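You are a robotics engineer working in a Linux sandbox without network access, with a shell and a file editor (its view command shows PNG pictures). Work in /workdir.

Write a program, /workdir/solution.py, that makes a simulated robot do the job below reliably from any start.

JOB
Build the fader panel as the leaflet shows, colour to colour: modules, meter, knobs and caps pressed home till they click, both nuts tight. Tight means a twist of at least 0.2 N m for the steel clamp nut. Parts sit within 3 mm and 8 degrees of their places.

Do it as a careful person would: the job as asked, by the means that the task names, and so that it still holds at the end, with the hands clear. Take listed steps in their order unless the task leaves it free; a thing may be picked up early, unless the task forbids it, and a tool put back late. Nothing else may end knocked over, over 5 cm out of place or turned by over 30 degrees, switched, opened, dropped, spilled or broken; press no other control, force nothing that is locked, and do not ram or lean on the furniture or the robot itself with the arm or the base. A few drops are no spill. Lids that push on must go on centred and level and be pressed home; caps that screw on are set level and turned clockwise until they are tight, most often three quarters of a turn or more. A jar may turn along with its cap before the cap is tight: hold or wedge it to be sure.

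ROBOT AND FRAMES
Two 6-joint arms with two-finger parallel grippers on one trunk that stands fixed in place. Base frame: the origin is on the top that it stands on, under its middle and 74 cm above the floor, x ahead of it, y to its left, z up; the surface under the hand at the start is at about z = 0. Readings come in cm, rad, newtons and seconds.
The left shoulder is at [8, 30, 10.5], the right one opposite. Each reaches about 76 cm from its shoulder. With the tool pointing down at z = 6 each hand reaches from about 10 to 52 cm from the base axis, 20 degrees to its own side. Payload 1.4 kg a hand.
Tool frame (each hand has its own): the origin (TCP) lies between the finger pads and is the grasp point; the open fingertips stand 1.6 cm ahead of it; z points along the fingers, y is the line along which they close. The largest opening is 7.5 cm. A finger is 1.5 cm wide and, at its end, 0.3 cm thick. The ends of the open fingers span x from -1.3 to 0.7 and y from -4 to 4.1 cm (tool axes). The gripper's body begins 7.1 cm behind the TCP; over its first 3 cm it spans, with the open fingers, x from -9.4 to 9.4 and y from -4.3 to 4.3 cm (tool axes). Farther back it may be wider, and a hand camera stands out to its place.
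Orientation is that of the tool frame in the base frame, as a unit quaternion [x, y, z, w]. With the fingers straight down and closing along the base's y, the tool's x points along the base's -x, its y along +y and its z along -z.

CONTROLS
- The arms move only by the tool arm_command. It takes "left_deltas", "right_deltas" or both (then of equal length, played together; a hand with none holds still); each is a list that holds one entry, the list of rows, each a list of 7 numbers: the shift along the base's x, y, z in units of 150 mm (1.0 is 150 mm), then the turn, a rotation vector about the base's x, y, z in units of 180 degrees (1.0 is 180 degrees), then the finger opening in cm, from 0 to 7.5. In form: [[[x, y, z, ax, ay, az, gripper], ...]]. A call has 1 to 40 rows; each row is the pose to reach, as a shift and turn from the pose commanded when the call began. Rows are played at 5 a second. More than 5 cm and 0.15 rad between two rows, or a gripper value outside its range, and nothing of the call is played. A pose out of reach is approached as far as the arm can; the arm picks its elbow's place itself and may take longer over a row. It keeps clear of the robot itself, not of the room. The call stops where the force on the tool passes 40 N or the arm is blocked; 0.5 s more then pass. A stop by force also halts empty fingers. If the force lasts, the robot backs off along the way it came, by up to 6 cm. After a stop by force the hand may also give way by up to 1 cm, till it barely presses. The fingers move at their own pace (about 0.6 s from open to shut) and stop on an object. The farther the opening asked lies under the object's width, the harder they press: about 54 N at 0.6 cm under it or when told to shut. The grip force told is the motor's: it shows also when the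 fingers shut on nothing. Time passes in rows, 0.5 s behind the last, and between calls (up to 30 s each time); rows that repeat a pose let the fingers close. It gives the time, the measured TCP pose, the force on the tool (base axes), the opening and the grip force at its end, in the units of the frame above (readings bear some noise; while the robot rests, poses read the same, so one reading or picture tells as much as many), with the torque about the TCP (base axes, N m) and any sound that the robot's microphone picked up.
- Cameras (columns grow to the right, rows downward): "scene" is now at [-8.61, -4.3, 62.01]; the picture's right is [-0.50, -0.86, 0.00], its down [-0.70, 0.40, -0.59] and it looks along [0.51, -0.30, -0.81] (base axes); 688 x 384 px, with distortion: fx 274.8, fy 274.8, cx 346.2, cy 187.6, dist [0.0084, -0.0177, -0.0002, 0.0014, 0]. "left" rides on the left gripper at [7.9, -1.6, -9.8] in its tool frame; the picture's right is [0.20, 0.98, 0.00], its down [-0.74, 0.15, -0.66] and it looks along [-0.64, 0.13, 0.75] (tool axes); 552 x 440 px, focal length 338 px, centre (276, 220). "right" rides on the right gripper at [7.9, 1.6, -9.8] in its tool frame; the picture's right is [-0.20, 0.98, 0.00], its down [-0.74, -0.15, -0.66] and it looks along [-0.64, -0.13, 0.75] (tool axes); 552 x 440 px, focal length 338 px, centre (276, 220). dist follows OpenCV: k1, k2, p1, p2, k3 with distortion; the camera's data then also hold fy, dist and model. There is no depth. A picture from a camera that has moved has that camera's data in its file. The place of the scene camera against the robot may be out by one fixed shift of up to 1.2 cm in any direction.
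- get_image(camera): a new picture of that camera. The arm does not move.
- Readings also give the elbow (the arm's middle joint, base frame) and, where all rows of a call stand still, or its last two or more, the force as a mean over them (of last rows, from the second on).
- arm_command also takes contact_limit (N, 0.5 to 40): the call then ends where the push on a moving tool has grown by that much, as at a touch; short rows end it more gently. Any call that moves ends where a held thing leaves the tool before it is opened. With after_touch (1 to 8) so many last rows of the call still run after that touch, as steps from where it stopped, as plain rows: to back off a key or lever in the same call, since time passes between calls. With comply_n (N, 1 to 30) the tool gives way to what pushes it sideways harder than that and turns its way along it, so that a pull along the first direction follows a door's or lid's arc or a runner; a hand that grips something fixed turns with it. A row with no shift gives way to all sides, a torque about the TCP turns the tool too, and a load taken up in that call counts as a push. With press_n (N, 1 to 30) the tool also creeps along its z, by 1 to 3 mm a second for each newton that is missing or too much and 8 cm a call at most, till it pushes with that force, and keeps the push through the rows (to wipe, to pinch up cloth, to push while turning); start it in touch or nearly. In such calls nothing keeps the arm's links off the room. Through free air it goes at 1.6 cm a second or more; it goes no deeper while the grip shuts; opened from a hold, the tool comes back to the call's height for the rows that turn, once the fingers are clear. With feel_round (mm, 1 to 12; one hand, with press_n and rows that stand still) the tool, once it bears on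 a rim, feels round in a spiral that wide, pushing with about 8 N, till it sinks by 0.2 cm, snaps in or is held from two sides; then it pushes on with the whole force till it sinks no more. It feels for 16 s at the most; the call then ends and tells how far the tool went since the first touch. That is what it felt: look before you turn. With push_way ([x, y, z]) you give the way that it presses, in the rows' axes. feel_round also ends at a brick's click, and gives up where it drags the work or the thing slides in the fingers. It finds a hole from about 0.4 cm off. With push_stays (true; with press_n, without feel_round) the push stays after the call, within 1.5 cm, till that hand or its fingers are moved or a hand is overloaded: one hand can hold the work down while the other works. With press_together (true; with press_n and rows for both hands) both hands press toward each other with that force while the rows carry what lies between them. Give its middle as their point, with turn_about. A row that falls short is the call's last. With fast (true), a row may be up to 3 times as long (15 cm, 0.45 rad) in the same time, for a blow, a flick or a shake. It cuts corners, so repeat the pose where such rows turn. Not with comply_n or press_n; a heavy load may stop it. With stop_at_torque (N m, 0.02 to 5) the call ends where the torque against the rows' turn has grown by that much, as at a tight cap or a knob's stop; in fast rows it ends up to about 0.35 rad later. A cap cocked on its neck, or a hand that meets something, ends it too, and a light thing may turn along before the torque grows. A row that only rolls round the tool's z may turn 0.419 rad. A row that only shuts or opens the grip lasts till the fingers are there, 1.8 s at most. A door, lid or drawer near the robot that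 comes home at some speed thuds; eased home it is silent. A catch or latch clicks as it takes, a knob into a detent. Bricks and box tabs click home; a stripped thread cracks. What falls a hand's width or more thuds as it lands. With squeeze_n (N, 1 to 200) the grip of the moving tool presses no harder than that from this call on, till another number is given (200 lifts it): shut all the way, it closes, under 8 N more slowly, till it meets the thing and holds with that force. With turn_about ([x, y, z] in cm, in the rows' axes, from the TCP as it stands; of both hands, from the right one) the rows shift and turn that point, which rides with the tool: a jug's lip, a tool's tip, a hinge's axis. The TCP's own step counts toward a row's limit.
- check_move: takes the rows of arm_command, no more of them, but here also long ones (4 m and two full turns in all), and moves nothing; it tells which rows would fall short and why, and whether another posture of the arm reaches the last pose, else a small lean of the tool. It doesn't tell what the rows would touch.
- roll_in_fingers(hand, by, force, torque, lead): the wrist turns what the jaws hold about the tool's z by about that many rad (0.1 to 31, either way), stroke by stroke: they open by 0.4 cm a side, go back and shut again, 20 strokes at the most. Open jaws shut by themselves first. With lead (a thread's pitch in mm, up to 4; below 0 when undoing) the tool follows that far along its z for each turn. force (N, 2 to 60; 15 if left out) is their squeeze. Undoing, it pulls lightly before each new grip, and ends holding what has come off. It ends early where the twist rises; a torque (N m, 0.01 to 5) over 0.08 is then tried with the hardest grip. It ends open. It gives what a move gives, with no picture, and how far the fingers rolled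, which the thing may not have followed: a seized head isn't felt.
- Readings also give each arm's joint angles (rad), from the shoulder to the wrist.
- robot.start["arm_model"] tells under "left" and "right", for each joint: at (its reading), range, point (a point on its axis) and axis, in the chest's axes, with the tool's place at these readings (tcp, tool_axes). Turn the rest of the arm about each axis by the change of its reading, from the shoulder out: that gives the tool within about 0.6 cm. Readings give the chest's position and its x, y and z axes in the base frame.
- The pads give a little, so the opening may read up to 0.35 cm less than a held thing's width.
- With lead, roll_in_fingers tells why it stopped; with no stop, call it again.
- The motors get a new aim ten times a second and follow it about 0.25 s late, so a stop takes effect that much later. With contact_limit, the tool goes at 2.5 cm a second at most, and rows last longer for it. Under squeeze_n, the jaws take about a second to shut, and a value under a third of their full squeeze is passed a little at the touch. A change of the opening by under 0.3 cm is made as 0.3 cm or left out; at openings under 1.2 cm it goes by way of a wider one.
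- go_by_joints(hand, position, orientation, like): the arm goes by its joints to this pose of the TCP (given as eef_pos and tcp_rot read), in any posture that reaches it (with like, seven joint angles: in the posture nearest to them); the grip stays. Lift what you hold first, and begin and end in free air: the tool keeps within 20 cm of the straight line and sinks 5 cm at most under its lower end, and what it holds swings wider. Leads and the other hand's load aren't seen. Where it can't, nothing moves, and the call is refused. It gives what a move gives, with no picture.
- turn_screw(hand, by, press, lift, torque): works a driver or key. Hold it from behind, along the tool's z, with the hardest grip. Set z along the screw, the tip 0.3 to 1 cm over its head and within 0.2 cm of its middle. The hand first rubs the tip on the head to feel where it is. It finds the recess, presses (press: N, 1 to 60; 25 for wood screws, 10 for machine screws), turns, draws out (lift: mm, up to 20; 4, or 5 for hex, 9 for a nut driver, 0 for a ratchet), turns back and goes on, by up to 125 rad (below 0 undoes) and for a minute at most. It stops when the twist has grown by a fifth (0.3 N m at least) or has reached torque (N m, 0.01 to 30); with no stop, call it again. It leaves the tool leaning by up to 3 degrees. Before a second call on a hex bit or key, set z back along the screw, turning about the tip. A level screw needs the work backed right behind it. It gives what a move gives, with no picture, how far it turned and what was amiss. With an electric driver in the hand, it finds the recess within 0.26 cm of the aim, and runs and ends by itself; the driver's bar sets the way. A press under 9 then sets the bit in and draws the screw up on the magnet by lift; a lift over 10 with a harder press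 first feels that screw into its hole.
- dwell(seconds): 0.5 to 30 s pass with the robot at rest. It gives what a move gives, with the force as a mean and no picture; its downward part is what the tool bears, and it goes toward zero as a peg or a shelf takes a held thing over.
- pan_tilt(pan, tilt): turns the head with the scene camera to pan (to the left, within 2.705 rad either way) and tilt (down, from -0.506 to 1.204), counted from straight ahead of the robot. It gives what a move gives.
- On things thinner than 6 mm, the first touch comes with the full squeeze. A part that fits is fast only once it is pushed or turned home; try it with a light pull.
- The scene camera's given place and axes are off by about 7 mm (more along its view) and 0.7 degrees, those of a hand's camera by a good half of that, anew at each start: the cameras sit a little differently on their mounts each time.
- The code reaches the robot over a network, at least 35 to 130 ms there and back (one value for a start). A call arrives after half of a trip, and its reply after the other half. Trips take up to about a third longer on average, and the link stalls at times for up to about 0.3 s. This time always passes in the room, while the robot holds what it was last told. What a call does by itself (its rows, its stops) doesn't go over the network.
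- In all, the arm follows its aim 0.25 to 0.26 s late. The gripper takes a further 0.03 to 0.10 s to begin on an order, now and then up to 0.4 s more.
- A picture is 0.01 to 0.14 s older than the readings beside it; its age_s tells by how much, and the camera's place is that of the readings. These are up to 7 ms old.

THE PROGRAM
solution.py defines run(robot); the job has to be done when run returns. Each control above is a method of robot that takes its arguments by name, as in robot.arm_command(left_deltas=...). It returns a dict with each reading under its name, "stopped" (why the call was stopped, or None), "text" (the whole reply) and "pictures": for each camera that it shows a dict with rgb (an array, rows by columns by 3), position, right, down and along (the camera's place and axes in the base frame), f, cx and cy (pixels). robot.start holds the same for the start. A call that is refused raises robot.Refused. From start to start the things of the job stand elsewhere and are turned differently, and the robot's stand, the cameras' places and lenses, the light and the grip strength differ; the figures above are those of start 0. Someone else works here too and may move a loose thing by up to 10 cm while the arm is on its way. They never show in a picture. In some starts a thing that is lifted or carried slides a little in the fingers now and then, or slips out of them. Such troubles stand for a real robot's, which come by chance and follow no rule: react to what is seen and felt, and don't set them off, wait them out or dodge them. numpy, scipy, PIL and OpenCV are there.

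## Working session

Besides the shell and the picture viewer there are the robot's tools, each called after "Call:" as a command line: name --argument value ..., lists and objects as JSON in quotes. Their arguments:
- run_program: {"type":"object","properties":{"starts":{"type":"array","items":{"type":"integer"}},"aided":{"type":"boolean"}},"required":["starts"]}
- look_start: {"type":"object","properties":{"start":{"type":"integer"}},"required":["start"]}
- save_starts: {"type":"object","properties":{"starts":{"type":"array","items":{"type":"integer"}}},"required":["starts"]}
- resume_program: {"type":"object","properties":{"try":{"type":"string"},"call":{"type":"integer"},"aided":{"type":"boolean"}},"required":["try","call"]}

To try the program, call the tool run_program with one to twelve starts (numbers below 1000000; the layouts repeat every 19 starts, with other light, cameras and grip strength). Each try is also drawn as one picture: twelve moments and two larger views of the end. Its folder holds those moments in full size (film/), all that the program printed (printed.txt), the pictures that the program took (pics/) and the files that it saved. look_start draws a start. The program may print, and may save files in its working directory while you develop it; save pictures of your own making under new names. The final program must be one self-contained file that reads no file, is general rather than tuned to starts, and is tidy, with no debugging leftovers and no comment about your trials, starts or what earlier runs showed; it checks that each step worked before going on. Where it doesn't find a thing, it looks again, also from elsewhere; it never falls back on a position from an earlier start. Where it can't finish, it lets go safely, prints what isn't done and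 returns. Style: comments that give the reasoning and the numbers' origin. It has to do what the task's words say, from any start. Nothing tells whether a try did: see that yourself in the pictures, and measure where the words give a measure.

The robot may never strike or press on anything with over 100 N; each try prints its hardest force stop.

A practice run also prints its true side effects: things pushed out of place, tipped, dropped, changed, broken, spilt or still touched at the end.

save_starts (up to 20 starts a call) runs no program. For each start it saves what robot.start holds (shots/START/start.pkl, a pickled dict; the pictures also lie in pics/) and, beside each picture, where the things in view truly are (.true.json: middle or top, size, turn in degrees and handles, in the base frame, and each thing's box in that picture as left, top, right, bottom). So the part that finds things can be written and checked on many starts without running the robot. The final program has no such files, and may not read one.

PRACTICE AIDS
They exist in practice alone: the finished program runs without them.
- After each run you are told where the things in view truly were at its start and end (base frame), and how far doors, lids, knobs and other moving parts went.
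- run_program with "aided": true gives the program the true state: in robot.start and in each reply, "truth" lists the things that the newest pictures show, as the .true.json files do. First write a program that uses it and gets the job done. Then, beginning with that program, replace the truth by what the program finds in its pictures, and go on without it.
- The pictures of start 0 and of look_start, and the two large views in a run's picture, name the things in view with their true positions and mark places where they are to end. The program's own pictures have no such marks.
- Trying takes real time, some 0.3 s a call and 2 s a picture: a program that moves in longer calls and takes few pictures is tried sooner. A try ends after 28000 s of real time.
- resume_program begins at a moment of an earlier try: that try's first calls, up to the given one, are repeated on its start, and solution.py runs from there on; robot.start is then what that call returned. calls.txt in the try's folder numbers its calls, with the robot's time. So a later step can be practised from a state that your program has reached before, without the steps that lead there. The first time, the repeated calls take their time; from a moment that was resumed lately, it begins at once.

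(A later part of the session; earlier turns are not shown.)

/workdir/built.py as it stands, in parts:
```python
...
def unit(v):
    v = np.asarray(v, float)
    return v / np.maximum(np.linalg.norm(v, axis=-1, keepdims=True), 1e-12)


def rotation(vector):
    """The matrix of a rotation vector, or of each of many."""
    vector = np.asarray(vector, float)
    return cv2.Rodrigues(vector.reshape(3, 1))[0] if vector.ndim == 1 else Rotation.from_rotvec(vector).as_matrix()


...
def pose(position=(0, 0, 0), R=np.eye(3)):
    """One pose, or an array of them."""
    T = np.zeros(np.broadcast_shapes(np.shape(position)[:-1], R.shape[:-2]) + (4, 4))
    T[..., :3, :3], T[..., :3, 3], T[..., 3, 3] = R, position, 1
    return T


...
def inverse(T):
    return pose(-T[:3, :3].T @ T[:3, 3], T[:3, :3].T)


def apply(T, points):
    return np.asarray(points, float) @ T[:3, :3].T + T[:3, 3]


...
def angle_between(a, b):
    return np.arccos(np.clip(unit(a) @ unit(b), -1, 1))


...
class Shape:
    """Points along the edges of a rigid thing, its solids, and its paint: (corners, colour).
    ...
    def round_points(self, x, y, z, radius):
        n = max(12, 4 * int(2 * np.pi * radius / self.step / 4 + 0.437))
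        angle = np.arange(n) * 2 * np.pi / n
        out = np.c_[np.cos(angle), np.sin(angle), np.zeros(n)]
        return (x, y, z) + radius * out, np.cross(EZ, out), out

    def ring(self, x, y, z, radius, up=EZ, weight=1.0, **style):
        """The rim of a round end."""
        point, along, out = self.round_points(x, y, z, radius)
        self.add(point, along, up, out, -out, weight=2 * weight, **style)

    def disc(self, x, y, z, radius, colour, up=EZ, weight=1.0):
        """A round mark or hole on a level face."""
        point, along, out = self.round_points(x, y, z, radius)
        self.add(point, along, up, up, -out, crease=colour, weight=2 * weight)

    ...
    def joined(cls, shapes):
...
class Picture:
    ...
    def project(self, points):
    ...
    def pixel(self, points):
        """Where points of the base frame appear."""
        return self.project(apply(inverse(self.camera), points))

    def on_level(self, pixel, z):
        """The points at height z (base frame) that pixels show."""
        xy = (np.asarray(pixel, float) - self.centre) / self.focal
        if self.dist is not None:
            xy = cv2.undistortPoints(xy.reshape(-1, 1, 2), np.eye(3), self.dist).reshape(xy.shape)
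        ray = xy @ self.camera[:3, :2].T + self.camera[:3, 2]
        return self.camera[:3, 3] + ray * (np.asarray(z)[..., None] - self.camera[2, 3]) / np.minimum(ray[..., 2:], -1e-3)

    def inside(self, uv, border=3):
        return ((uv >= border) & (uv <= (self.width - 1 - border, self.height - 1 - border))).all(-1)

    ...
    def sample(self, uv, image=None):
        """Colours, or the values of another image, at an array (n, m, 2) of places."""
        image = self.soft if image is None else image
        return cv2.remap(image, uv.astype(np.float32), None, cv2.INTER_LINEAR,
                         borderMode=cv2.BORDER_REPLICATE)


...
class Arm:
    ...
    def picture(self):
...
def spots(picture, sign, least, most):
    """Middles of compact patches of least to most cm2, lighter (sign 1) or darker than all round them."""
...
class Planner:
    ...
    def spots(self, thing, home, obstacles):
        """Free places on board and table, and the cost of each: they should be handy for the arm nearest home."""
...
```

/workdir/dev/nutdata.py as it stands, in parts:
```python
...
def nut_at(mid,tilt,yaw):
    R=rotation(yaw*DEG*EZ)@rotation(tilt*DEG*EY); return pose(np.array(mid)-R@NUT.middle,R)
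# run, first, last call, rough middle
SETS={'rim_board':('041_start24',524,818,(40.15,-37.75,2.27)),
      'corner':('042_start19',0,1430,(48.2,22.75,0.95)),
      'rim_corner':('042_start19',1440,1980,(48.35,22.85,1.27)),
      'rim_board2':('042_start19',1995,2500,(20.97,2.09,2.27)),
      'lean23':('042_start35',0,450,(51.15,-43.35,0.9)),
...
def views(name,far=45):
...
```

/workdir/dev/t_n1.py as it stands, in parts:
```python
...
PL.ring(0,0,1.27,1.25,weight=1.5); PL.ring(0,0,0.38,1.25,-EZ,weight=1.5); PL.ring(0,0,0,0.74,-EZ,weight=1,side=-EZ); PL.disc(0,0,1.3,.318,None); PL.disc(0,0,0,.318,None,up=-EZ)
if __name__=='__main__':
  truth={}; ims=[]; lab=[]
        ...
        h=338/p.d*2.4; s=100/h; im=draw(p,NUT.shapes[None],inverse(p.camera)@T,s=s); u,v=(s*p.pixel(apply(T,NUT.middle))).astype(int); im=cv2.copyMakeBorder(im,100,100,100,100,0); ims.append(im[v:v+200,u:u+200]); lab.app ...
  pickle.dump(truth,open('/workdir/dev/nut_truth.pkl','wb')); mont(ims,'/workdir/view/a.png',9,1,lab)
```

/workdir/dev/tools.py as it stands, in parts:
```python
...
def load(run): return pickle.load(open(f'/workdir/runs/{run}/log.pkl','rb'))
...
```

View /workdir/view/a.png

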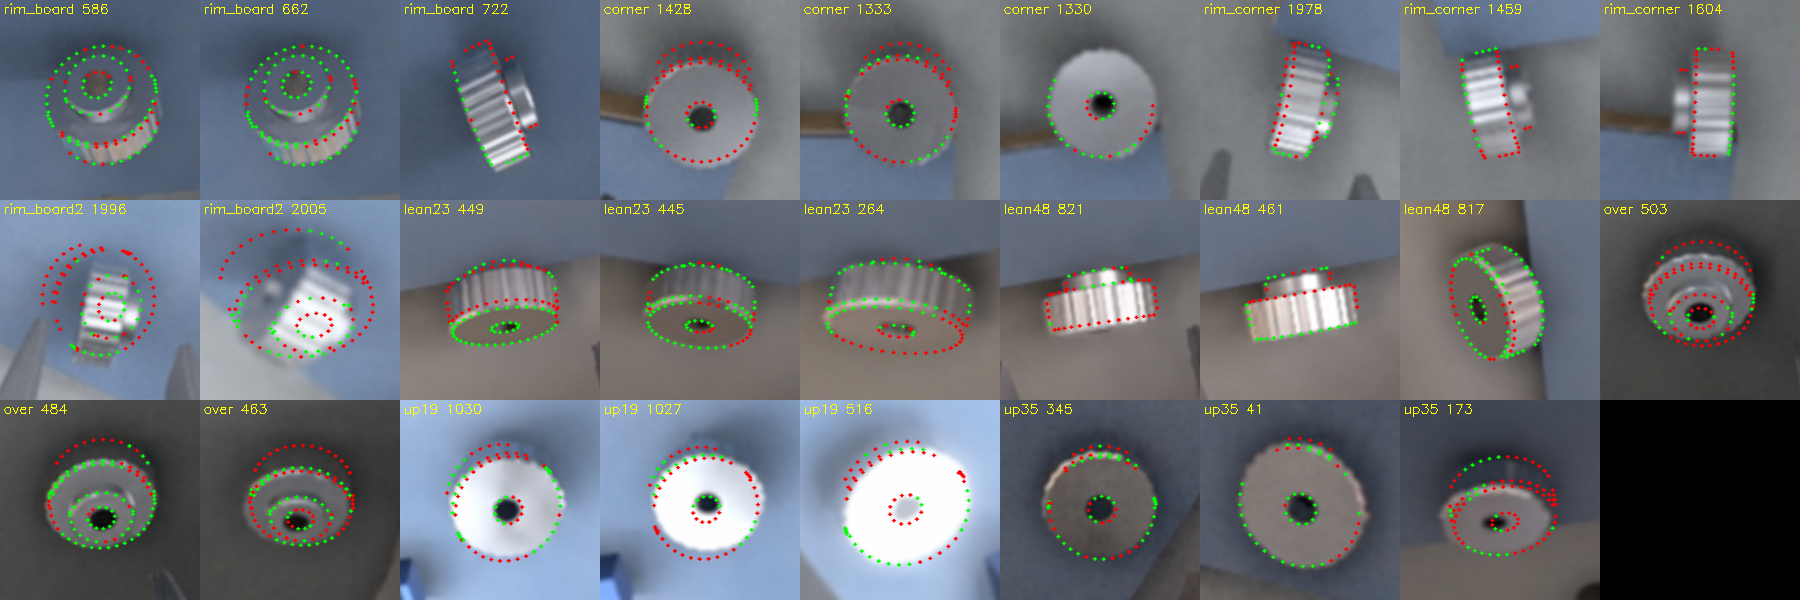

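```bash
cd /workdir; cat > dev/t_n2.py <<'E'
from nutdata import *
import time
def agree(picture, shape, poses, field=None, parts=False):
    some = np.flatnonzero(shape.face1.any(axis=1))
    T = inverse(picture.camera) @ poses
    R = T[:, :3, :3].transpose(0, 2, 1)
    point = shape.point[some] @ R + T[:, None, :3, 3]
    sight = unit(point)
    first, second, side = (-(vector[some] @ R * sight).sum(2) for vector in (shape.face1, shape.face2, shape.side))
    seen = np.clip(np.maximum(first, second) / 0.4, 0, 1) * (side >= 0)
    uv = picture.project(point)
    u, v = np.moveaxis(unit(picture.project(point + 0.01 * shape.along[some] @ R) - uv), 2, 0)
    cos, sin = np.moveaxis(picture.sample(uv, picture.edge_field if field is None else field), 2, 0)
    weight = seen * picture.inside(uv) * shape.weight[some]
    val=cos * (v * v - u * u) - sin * 2 * u * v
    if parts: return (weight*val).sum(1)/np.maximum(weight.sum(1),1e-6), weight.sum(1)
    return (weight * (val - 0.2)).sum(1)
def mk():
    P={}
    s=P['knurl']=Shape(0.3)
    for z in (0.65,1.0):
        pt,al,out=s.round_points(0,0,z,1.26); s.add(pt,EZ,out,out,al,weight=1.5)
    s=P['top']=Shape(0.3); s.ring(0,0,1.27,1.25,weight=1.5)
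    s=P['bot']=Shape(0.3); s.ring(0,0,0.38,1.25,-EZ,weight=1.5)
    s=P['collar']=Shape(0.3); s.ring(0,0,0,0.74,-EZ,weight=.8,side=-EZ)
    s=P['hole']=Shape(0.3); s.disc(0,0,1.3,.318,None); s.disc(0,0,0,.318,None,up=-EZ)
    return P
PARTS=mk(); ALL=Shape.joined(list(PARTS.values()))
def rest(R,xy,level):
    z=level+0.65+np.maximum(1.26*np.hypot(R[:,0,2],R[:,1,2])+np.where(R[:,2,2]>0,.29,.65)*np.abs(R[:,2,2]),.65*np.abs(R[:,2,2])+.75*np.hypot(R[:,0,2],R[:,1,2]))-0.65
    return z
TUM=Rotation.random(700,random_state=0).as_matrix()
def search(p,pixel,level,hole):
    rnd=np.random.default_rng(0); R=TUM; off=np.zeros((len(R),2)); 
    for s in (1,.6,.35,.2,.1,0):
        z=rest(R,None,level)
        if s==1:
            toward=unit(p.camera[:3,3]-p.on_level(pixel,level+1))
            mark=(R[:,:,2]*.65*np.sign(R[:,:,2]@toward)[:,None]) if hole else 1.2*unit(toward-R[:,:,2]*(R[:,:,2]@toward)[:,None])+.15*R[:,:,2]
            xy=(p.on_level(pixel,z+mark[:,2])-mark)[:,:2]
            if not hole: R=np.tile(R,(3,1,1)); z=np.tile(z,3); xy=np.tile(xy,(3,1))+rnd.normal(size=(len(R),2))*.25
        P=pose(np.c_[xy,z]-R@NUT.middle,R); sc=agree(p,ALL,P); o=np.argsort(-sc)[:12]
        if s==0: return P[o[0]],sc[o[0]]
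        k=np.repeat(o,30); j=np.ones((len(k),1)); j[::30]=0
        R=rotation(rnd.normal(size=(len(k),3))*.15*s*j)@R[k]; xy=xy[k]+rnd.normal(size=(len(k),2))*.15*s*j
def knurls(p):
    f=p.edge_field; m=np.linalg.norm(cv2.GaussianBlur(f,(0,0),4),axis=2)
    pk=(m==cv2.dilate(m,np.ones((21,21))))&(m>.42)
    return [(np.array([u,v],float),m[v,u]) for v,u in zip(*np.nonzero(pk))]
truth=pickle.load(open('/workdir/dev/nut_truth.pkl','rb'))
truth['up19']=nut_at((41.4,-40.31,1.65),0,0); truth['up35']=nut_at((32.75,22.6,1.65),0,0); truth['over']=nut_at((55.6,-34.7,.65),180,0); truth.pop('rim_board2')
if __name__=='__main__':
  for name,T in truth.items():
    mid=apply(T,NUT.middle); level=MAT if name in('rim_board','up19','up35') else 0; print('==',name)
    for p in views(name)[:22]:
        c=p.pixel(mid); r=338/p.d*1.6; t=time.time()
        seeds=[(s,True) for s in spots(p,-1,.08,.6) if np.linalg.norm(s-c)<r]; K=[(s,m) for s,m in knurls(p) if np.linalg.norm(s-c)<r]
        seeds+=[(s,False) for s,m in K]
        res=[(*search(p,s,level,h),h) for s,h in seeds]
        view=np.degrees(angle_between(T[:3,2],p.camera[:3,3]-mid))
        txt=f'{p.n:5d} d{p.d:3.0f} v{view:4.0f} seeds h{sum(h for _,h in seeds)} k{[round(float(m),2) for _,m in K]} true {agree(p,ALL,T[None])[0]:5.1f}'
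        if res:
            P,sc,h=max(res,key=lambda r:r[1]); txt+=f' | found {sc:5.1f} err {np.linalg.norm(apply(P,NUT.middle)-mid):.2f} {np.degrees(angle_between(P[:3,2],T[:3,2])):4.0f}deg '+' '.join('%s %.2f'%(k[0],agree(p,s,P[None],parts=True)[0][0]) for k,s in PARTS.items())
        print(txt)
E
cd dev; time python3 t_n2.py
```

```text
== rim_board
  527 d 16 v  94 seeds h1 k[0.66, 0.75] true   3.8 | found   7.4 err 0.31  178deg k 0.67 t 0.49 b 0.54 c 0.00 h 0.54
  542 d 29 v 114 seeds h1 k[] true   4.1 | found   4.7 err 0.07    2deg k 0.38 t 0.37 b 0.31 c 0.19 h 0.34
  545 d 29 v 101 seeds h0 k[] true   1.7
  551 d 19 v 120 seeds h1 k[0.42, 0.58] true   4.2 | found   9.4 err 0.13    2deg k 0.65 t 0.37 b 0.41 c 0.28 h 0.48
  554 d 17 v 100 seeds h0 k[0.67, 0.67, 0.61] true   3.1 | found   6.0 err 0.42  173deg k 0.68 t 0.40 b 0.40 c 0.00 h 0.45
  568 d 28 v 120 seeds h0 k[] true   5.0
  571 d 34 v 129 seeds h1 k[] true   5.1 | found   6.2 err 0.12    3deg k 0.29 t 0.48 b 0.45 c 0.14 h 0.31
  577 d 22 v  84 seeds h0 k[0.61] true   4.8 | found   5.6 err 0.05    1deg k 0.63 t 0.40 b 0.33 c 0.00 h 0.46
  583 d 35 v 118 seeds h1 k[] true   5.0 | found   5.8 err 0.13    2deg k 0.40 t 0.45 b 0.37 c 0.15 h 0.31
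  586 d 15 v 147 seeds h0 k[0.46, 0.5, 0.44] true   8.0 | found   9.1 err 0.09    9deg k 0.27 t 0.50 b 0.43 c 0.50 h 0.49
  592 d 15 v 106 seeds h0 k[0.46, 0.84, 0.81] true   6.5 | found   6.0 err 0.39  178deg k 0.73 t 0.39 b 0.42 c 0.00 h 0.01
  601 d 24 v  82 seeds h0 k[0.51] true   4.2 | found   3.8 err 0.30  174deg k 0.50 t 0.22 b 0.45 c 0.00 h 0.00
  604 d 37 v 133 seeds h1 k[] true   5.3 | found   5.8 err 0.10    2deg k 0.16 t 0.44 b 0.41 c 0.31 h 0.33
  607 d 33 v 124 seeds h1 k[] true   4.3 | found   7.0 err 0.12    2deg k 0.47 t 0.45 b 0.40 c 0.23 h 0.29
  613 d 19 v 126 seeds h1 k[0.48, 0.48, 0.46] true   6.3 | found   9.3 err 0.08    2deg k 0.59 t 0.40 b 0.38 c 0.36 h 0.49
  616 d 17 v 100 seeds h0 k[0.67, 0.67, 0.62] true   4.3 | found   6.1 err 0.13    5deg k 0.70 t 0.45 b 0.29 c 0.19 h 0.35
  622 d 17 v 123 seeds h0 k[0.45, 0.66, 0.65] true   7.5 | found   9.0 err 0.04    2deg k 0.72 t 0.30 b 0.44 c 0.39 h 0.27
  631 d 36 v 118 seeds h0 k[] true   2.8
  634 d 32 v 113 seeds h2 k[] true   4.7 | found   5.9 err 0.08    3deg k 0.44 t 0.44 b 0.46 c 0.22 h 0.30
  637 d 26 v 121 seeds h1 k[] true   3.3 | found   4.6 err 0.07    1deg k 0.37 t 0.39 b 0.36 c 0.26 h 0.15
  640 d 26 v 102 seeds h0 k[0.51, 0.57] true   4.1 | found   5.9 err 0.55  172deg k 0.61 t 0.38 b 0.46 c 0.00 h 0.43
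  643 d 28 v 107 seeds h1 k[] true   0.6 | found   2.5 err 0.31    1deg k 0.47 t 0.31 b 0.20 c 0.17 h 0.25
== corner
   32 d 31 v  33 seeds h1 k[0.52] true  -3.6 | found   6.3 err 0.60   31deg k -0.07 t 0.43 b 0.60 c 0.00 h 0.62
   47 d 38 v  66 seeds h2 k[0.44] true   3.0 | found   4.2 err 0.21    5deg k -0.04 t 0.54 b 0.38 c 0.00 h 0.29
  182 d 35 v  70 seeds h2 k[0.51] true   3.2 | found   4.9 err 0.17    6deg k 0.05 t 0.48 b 0.38 c 0.00 h 0.30
  204 d 42 v  55 seeds h1 k[0.47] true   2.5 | found   4.6 err 0.18  173deg k -0.25 t 0.25 b 0.51 c 0.48 h 0.32
  228 d 36 v  66 seeds h0 k[0.5, 0.43] true   4.2 | found   6.0 err 0.27  177deg k 0.25 t 0.45 b 0.47 c 0.15 h 0.32
  258 d 40 v  45 seeds h1 k[] true   2.4 | found   5.2 err 0.22  167deg k -0.09 t 0.24 b 0.49 c 0.38 h 0.39
  264 d 36 v  34 seeds h1 k[0.44] true   1.1 | found   5.3 err 0.51   29deg k -0.13 t 0.41 b 0.58 c 0.00 h 0.52
  284 d 35 v  56 seeds h2 k[] true   6.5 | found   7.5 err 0.10    3deg k 0.01 t 0.61 b 0.34 c 0.00 h 0.48
  296 d 35 v  72 seeds h0 k[0.51, 0.45] true   3.9 | found   5.9 err 0.28  174deg k 0.05 t 0.50 b 0.47 c 0.38 h 0.51
  310 d 30 v  54 seeds h1 k[0.49] true   3.6 | found   4.1 err 0.10    5deg k -0.12 t 0.49 b 0.28 c 0.00 h 0.40
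  331 d 44 v  54 seeds h1 k[0.46] true   3.3 | found   4.4 err 0.23  173deg k -0.12 t 0.20 b 0.49 c 0.43 h 0.30
  390 d 35 v  44 seeds h2 k[0.49] true   1.8 | found   5.8 err 4.26  147deg k -0.08 t 0.51 b 0.36 c 0.72 h 0.23
  448 d 39 v  24 seeds h1 k[0.42] true   4.0 | found   6.1 err 0.33   28deg k 0.05 t 0.46 b 0.42 c 0.00 h 0.51
  492 d 43 v  57 seeds h1 k[0.45] true   2.7 | found   5.0 err 0.23  171deg k -0.22 t 0.32 b 0.50 c 0.46 h 0.33
  496 d 43 v  77 seeds h0 k[] true   0.7
  552 d 35 v  19 seeds h1 k[] true   3.3 | found   6.3 err 0.17   11deg k -0.14 t 0.45 b 0.69 c 0.00 h 0.57
  558 d 42 v  43 seeds h2 k[0.56] true   2.2 | found   5.3 err 0.34  165deg k -0.11 t 0.40 b 0.47 c 0.34 h 0.38
  618 d 40 v  63 seeds h1 k[] true   4.5 | found   4.8 err 0.04    1deg k 0.19 t 0.36 b 0.48 c 0.00 h 0.31
  623 d 35 v  44 seeds h1 k[0.44] true   1.9 | found   3.6 err 0.16    7deg k -0.17 t 0.45 b 0.24 c 0.00 h 0.49
  633 d 36 v  56 seeds h2 k[0.48] true   4.6 | found   5.4 err 0.12    4deg k -0.10 t 0.59 b 0.21 c 0.00 h 0.43
  677 d 41 v  47 seeds h1 k[] true   2.7 | found   5.1 err 0.19  169deg k -0.01 t 0.25 b 0.45 c 0.35 h 0.40
  720 d 36 v  46 seeds h2 k[] true   4.1 | found   5.1 err 0.22  166deg k -0.23 t 0.35 b 0.50 c 0.30 h 0.45
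== rim_corner
 1442 d 22 v 120 seeds h0 k[0.46] true   3.6 | found   5.7 err 0.15    3deg k 0.42 t 0.52 b 0.33 c 0.23 h 0.24
 1445 d 24 v 104 seeds h1 k[0.49, 0.43] true   0.0 | found   4.2 err 0.47  105deg k 0.00 t 0.39 b 0.00 c 0.00 h 0.40
 1448 d 36 v 140 seeds h0 k[0.43] true   5.9 | found   7.2 err 0.11    4deg k -0.09 t 0.36 b 0.58 c 0.34 h 0.43
 1452 d 32 v 101 seeds h0 k[0.47] true  -0.6 | found   3.7 err 0.44  110deg k 0.15 t 0.40 b 0.39 c 0.00 h 0.27
 1456 d 31 v 111 seeds h1 k[] true   1.0 | found   1.4 err 0.76   22deg k 0.31 t 0.18 b 0.33 c 0.00 h 0.00
 1459 d 20 v  95 seeds h1 k[0.62, 0.64] true   3.7 | found   4.6 err 0.39    4deg k 0.63 t 0.28 b 0.39 c 0.00 h 0.00
 1500 d 25 v 113 seeds h0 k[0.5, 0.51] true  -2.1 | found   3.7 err 0.81  163deg k 0.51 t 0.31 b 0.26 c 0.00 h 0.43
 1507 d 27 v 133 seeds h1 k[0.62, 0.46] true   7.3 | found   9.1 err 0.21    3deg k 0.27 t 0.36 b 0.48 c 0.46 h 0.46
 1516 d 30 v 117 seeds h0 k[0.49] true   2.0 | found   3.4 err 0.18    3deg k 0.34 t 0.49 b 0.25 c 0.22 h 0.18
 1564 d 34 v 138 seeds h0 k[0.43] true   4.0 | found   5.0 err 0.74   49deg k 0.07 t 0.44 b 0.47 c 0.34 h 0.19
 1567 d 41 v 140 seeds h1 k[] true   4.7 | found   5.9 err 0.85   46deg k -0.07 t 0.50 b 0.45 c 0.34 h 0.38
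 1579 d 28 v 122 seeds h0 k[] true   3.7
 1591 d 21 v 101 seeds h0 k[0.51] true   2.3 | found   4.3 err 0.56  172deg k 0.47 t 0.41 b 0.39 c 0.00 h 0.13
 1598 d 33 v 136 seeds h1 k[0.47] true   5.9 | found   6.6 err 0.12    5deg k 0.11 t 0.45 b 0.45 c 0.36 h 0.34
 1601 d 28 v 129 seeds h1 k[] true   3.1 | found   0.8 err 1.07   60deg k 0.30 t 0.12 b 0.17 c 0.20 h 0.34
 1604 d 21 v  92 seeds h0 k[0.64, 0.43, 0.44] true   4.9 | found   5.2 err 0.50    7deg k 0.64 t 0.44 b 0.25 c 0.00 h 0.52
 1649 d 44 v 114 seeds h1 k[] true  -1.5 | found   0.3 err 1.00  113deg k 0.04 t 0.16 b 0.31 c 0.00 h 0.34
 1658 d 32 v 108 seeds h0 k[] true  -0.8
 1712 d 27 v 109 seeds h0 k[0.45] true   1.4 | found   3.5 err 0.34  116deg k 0.15 t 0.33 b 0.40 c 0.00 h 0.39
 1721 d 29 v 136 seeds h1 k[0.43, 0.43] true   6.3 | found   7.7 err 0.22    5deg k 0.26 t 0.37 b 0.51 c 0.45 h 0.23
 1727 d 21 v  85 seeds h0 k[0.52, 0.58] true   5.0 | found   5.5 err 0.20    1deg k 0.68 t 0.40 b 0.31 c 0.00 h 0.46
 1730 d 39 v 106 seeds h1 k[] true  -0.2 | found  -0.4 err 1.37   90deg k 0.11 t 0.12 b 0.23 c 0.00 h 0.36
== lean23
   75 d 36 v  65 seeds h2 k[] true   2.2 | found   5.0 err 0.40    5deg k 0.22 t 0.33 b 0.54 c 0.00 h 0.33
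   81 d 44 v  64 seeds h2 k[0.43] true   2.7 | found   4.0 err 0.17    5deg k 0.10 t 0.37 b 0.38 c 0.00 h 0.36
  132 d 32 v  80 seeds h0 k[0.47] true   3.7 | found   5.0 err 0.37  174deg k 0.18 t 0.62 b 0.43 c 0.47 h 0.31
  260 d 42 v  84 seeds h0 k[0.45] true   4.9 | found  -0.0 err 2.14    6deg k -0.22 t 0.58 b 0.07 c 0.00 h 0.60
  264 d 26 v  67 seeds h0 k[0.57, 0.52] true   6.3 | found   4.9 err 0.48   15deg k 0.31 t 0.37 b 0.57 c 0.00 h 0.43
  313 d 31 v  85 seeds h0 k[0.6] true   5.9 | found   5.4 err 0.72   14deg k 0.43 t 0.33 b 0.46 c 0.34 h 0.35
  445 d 20 v  63 seeds h2 k[0.56, 0.43] true   8.7 | found  10.4 err 0.09    2deg k 0.32 t 0.55 b 0.61 c 0.00 h 0.49
  449 d 15 v  68 seeds h0 k[0.61, 0.64, 0.66, 0.42] true   9.7 | found   9.6 err 0.13    1deg k 0.59 t 0.55 b 0.52 c 0.00 h 0.33
== lean48
  461 d 15 v  91 seeds h0 k[0.52, 0.46, 0.66, 0.66, 0.67] true   4.2 | found   8.6 err 0.05    1deg k 0.66 t 0.59 b 0.53 c 0.59 h 0.71
  467 d 32 v  75 seeds h2 k[0.45, 0.44] true   5.3 | found   6.0 err 0.08    4deg k 0.54 t 0.31 b 0.41 c 0.00 h 0.37
  470 d 32 v  62 seeds h2 k[0.49] true   4.1 | found   6.9 err 0.14    7deg k 0.41 t 0.32 b 0.67 c 0.00 h 0.35
  473 d 20 v  90 seeds h1 k[0.68] true   5.2 | found   6.2 err 0.16    3deg k 0.70 t 0.44 b 0.31 c 0.43 h 0.60
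  482 d 39 v  72 seeds h2 k[] true   4.0 | found   4.5 err 0.09    2deg k 0.48 t 0.29 b 0.41 c 0.00 h 0.24
  504 d 32 v  79 seeds h0 k[] true   2.2
  529 d 19 v  92 seeds h1 k[0.47, 0.44, 0.54, 0.61] true   6.4 | found   7.6 err 0.10    0deg k 0.66 t 0.56 b 0.47 c 0.43 h 0.62
  538 d 42 v  92 seeds h1 k[] true   2.5 | found   3.2 err 1.15   12deg k 0.02 t 0.26 b 0.37 c 0.46 h 0.50
  602 d 30 v  96 seeds h1 k[] true   4.0 | found   1.7 err 1.33  172deg k -0.02 t 0.37 b 0.48 c 0.00 h 0.38
  605 d 39 v 102 seeds h2 k[] true   0.1 | found   3.1 err 0.81   16deg k 0.34 t 0.41 b 0.23 c 0.00 h 0.67
  608 d 35 v  97 seeds h0 k[] true   4.7
  621 d 37 v  62 seeds h2 k[0.45, 0.46] true   4.8 | found   6.0 err 0.14    6deg k 0.42 t 0.30 b 0.58 c 0.00 h 0.32
  638 d 35 v  95 seeds h1 k[0.46] true   2.8 | found   2.9 err 0.93    5deg k 0.05 t 0.44 b 0.25 c 0.51 h 0.54
  681 d 20 v  92 seeds h1 k[0.56, 0.62] true   6.3 | found   6.7 err 0.07    1deg k 0.66 t 0.53 b 0.34 c 0.39 h 0.62
  687 d 31 v  96 seeds h2 k[0.48] true   6.7 | found   7.0 err 0.09    1deg k 0.62 t 0.55 b 0.39 c 0.28 h 0.40
  696 d 38 v  91 seeds h1 k[] true   2.9 | found   1.9 err 1.10  165deg k 0.17 t 0.29 b 0.28 c 0.00 h 0.35
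  736 d 21 v  94 seeds h1 k[0.54] true   6.1 | found   6.5 err 0.40  177deg k 0.59 t 0.48 b 0.56 c 0.00 h 0.23
  740 d 40 v 100 seeds h1 k[] true   3.6 | found   1.4 err 1.16  174deg k -0.12 t 0.32 b 0.46 c 0.00 h 0.56
  743 d 25 v  95 seeds h1 k[0.47, 0.46] true   6.4 | found   7.4 err 0.40   10deg k 0.46 t 0.49 b 0.42 c 0.37 h 0.37
  746 d 32 v  81 seeds h1 k[0.47, 0.48] true   3.7 | found   6.3 err 0.27  176deg k 0.39 t 0.37 b 0.46 c 0.53 h 0.53
  749 d 22 v  77 seeds h1 k[0.49, 0.43, 0.53] true   4.2 | found   6.3 err 0.09    4deg k 0.54 t 0.37 b 0.40 c 0.00 h 0.38
  765 d 40 v  59 seeds h2 k[0.49, 0.44] true   5.1 | found   6.0 err 0.05    4deg k 0.21 t 0.38 b 0.61 c 0.00 h 0.32
== over
  457 d 24 v 131 seeds h1 k[0.48, 0.65] true   6.2 | found  10.8 err 0.19    4deg k -0.05 t 0.31 b 0.70 c 0.51 h 0.54
  463 d 24 v 134 seeds h1 k[0.56] true   8.2 | found  10.8 err 0.11    4deg k -0.16 t 0.34 b 0.71 c 0.53 h 0.57
  466 d 24 v 129 seeds h1 k[0.51] true   3.9 | found   9.2 err 0.18    5deg k -0.15 t 0.34 b 0.66 c 0.46 h 0.51
  481 d 28 v 126 seeds h1 k[0.53] true   9.0 | found   9.9 err 0.15    3deg k -0.03 t 0.45 b 0.64 c 0.42 h 0.48
  484 d 17 v 140 seeds h1 k[0.58, 0.45, 0.46] true   1.8 | found  12.4 err 0.32    2deg k -0.09 t 0.37 b 0.76 c 0.47 h 0.66
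  503 d 17 v 138 seeds h1 k[0.5, 0.49, 0.48, 0.5, 0.43] true  -0.4 | found  12.2 err 0.35    3deg k -0.07 t 0.30 b 0.74 c 0.50 h 0.67
== up19
   23 d 45 v  69 seeds h0 k[0.51] true   2.6 | found   2.0 err 1.56   47deg k -0.24 t 0.64 b 0.31 c 0.23 h 0.26
   54 d 40 v  57 seeds h0 k[0.68] true   5.5 | found   6.6 err 0.10    6deg k -0.46 t 0.78 b 0.50 c 0.00 h 0.28
   73 d 38 v  41 seeds h1 k[] true  -0.7 | found   9.8 err 0.62    3deg k -0.15 t 0.80 b 0.43 c 0.00 h 0.46
   76 d 37 v  34 seeds h0 k[] true   3.6
   80 d 43 v  35 seeds h1 k[] true   8.2 | found   8.7 err 0.08    5deg k -0.21 t 0.71 b 0.56 c 0.00 h 0.43
  105 d 27 v  47 seeds h0 k[0.75, 0.66] true   4.6 | found   6.9 err 0.15   10deg k -0.60 t 0.79 b 0.58 c 0.00 h 0.31
  231 d 33 v  46 seeds h1 k[] true   8.5 | found   9.8 err 0.10    8deg k -0.16 t 0.75 b 0.44 c 0.00 h 0.56
  244 d 30 v  33 seeds h1 k[] true   4.6 | found  10.4 err 0.42   34deg k -0.06 t 0.76 b 0.75 c 0.00 h 0.45
  278 d 29 v  30 seeds h1 k[] true   6.4 | found   9.8 err 0.23   11deg k -0.21 t 0.69 b 0.60 c 0.00 h 0.60
  370 d 36 v  36 seeds h1 k[0.61] true   8.4 | found  10.1 err 0.18   10deg k -0.28 t 0.77 b 0.68 c 0.00 h 0.46
  403 d 38 v  51 seeds h1 k[0.51] true   6.0 | found   7.4 err 0.14    7deg k -0.00 t 0.62 b 0.32 c 0.00 h 0.45
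  414 d 44 v  52 seeds h0 k[] true   2.7
  420 d 31 v  25 seeds h1 k[0.63] true   8.8 | found  10.6 err 0.22   12deg k -0.24 t 0.73 b 0.77 c 0.00 h 0.57
  516 d 26 v  33 seeds h1 k[0.72] true   6.8 | found  10.9 err 0.39   36deg k -0.00 t 0.80 b 0.75 c 0.00 h 0.45
  528 d 34 v  42 seeds h0 k[0.71] true   3.9 | found   8.3 err 0.42   42deg k 0.08 t 0.70 b 0.67 c 0.00 h 0.24
  589 d 43 v  58 seeds h0 k[] true   3.1
  596 d 30 v  33 seeds h0 k[0.64] true   6.5 | found  10.1 err 0.46   41deg k -0.08 t 0.78 b 0.75 c 0.00 h 0.36
  688 d 32 v  48 seeds h0 k[0.75] true   3.7 | found   6.6 err 0.57   55deg k 0.12 t 0.62 b 0.57 c 0.00 h 0.16
  692 d 43 v  62 seeds h1 k[] true   5.3 | found   7.3 err 1.28  120deg k 0.11 t 0.74 b 0.05 c 0.00 h 0.33
  699 d 26 v  29 seeds h1 k[0.61] true   6.8 | found  11.5 err 0.32   24deg k -0.16 t 0.81 b 0.78 c 0.00 h 0.53
  711 d 43 v  57 seeds h0 k[0.73] true   3.0 | found   4.4 err 0.85  127deg k 0.15 t 0.33 b 0.43 c 0.36 h 0.17
  748 d 40 v  52 seeds h0 k[0.68] true   1.1 | found   5.8 err 0.73  132deg k 0.07 t 0.45 b 0.51 c 0.31 h 0.24
== up35
   29 d 33 v  21 seeds h1 k[] true   1.9 | found  10.9 err 0.44   16deg k -0.12 t 0.76 b 0.71 c 0.00 h 0.56
   32 d 32 v  37 seeds h1 k[0.46, 0.47, 0.42] true   1.5 | found  10.5 err 0.51    4deg k -0.19 t 0.85 b 0.37 c 0.00 h 0.52
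   35 d 32 v   6 seeds h1 k[] true   3.8 | found  12.9 err 0.25   10deg k -0.17 t 0.85 b 0.85 c 0.00 h 0.66
   38 d 37 v  33 seeds h1 k[0.47] true   0.2 | found   9.4 err 0.43   24deg k -0.12 t 0.70 b 0.61 c 0.00 h 0.48
   41 d 22 v  18 seeds h1 k[0.46, 0.51] true  10.8 | found  11.8 err 0.14   10deg k -0.16 t 0.77 b 0.67 c 0.00 h 0.69
  173 d 24 v  53 seeds h1 k[0.64] true  -2.9 | found   9.0 err 0.41    4deg k -0.08 t 0.69 b 0.39 c 0.00 h 0.56
  345 d 17 v  23 seeds h1 k[0.56, 0.44] true   8.3 | found   9.5 err 0.09    6deg k -0.06 t 0.65 b 0.26 c 0.00 h 0.69
real	0m37.050s
user	0m36.603s
sys	0m1.143s
```

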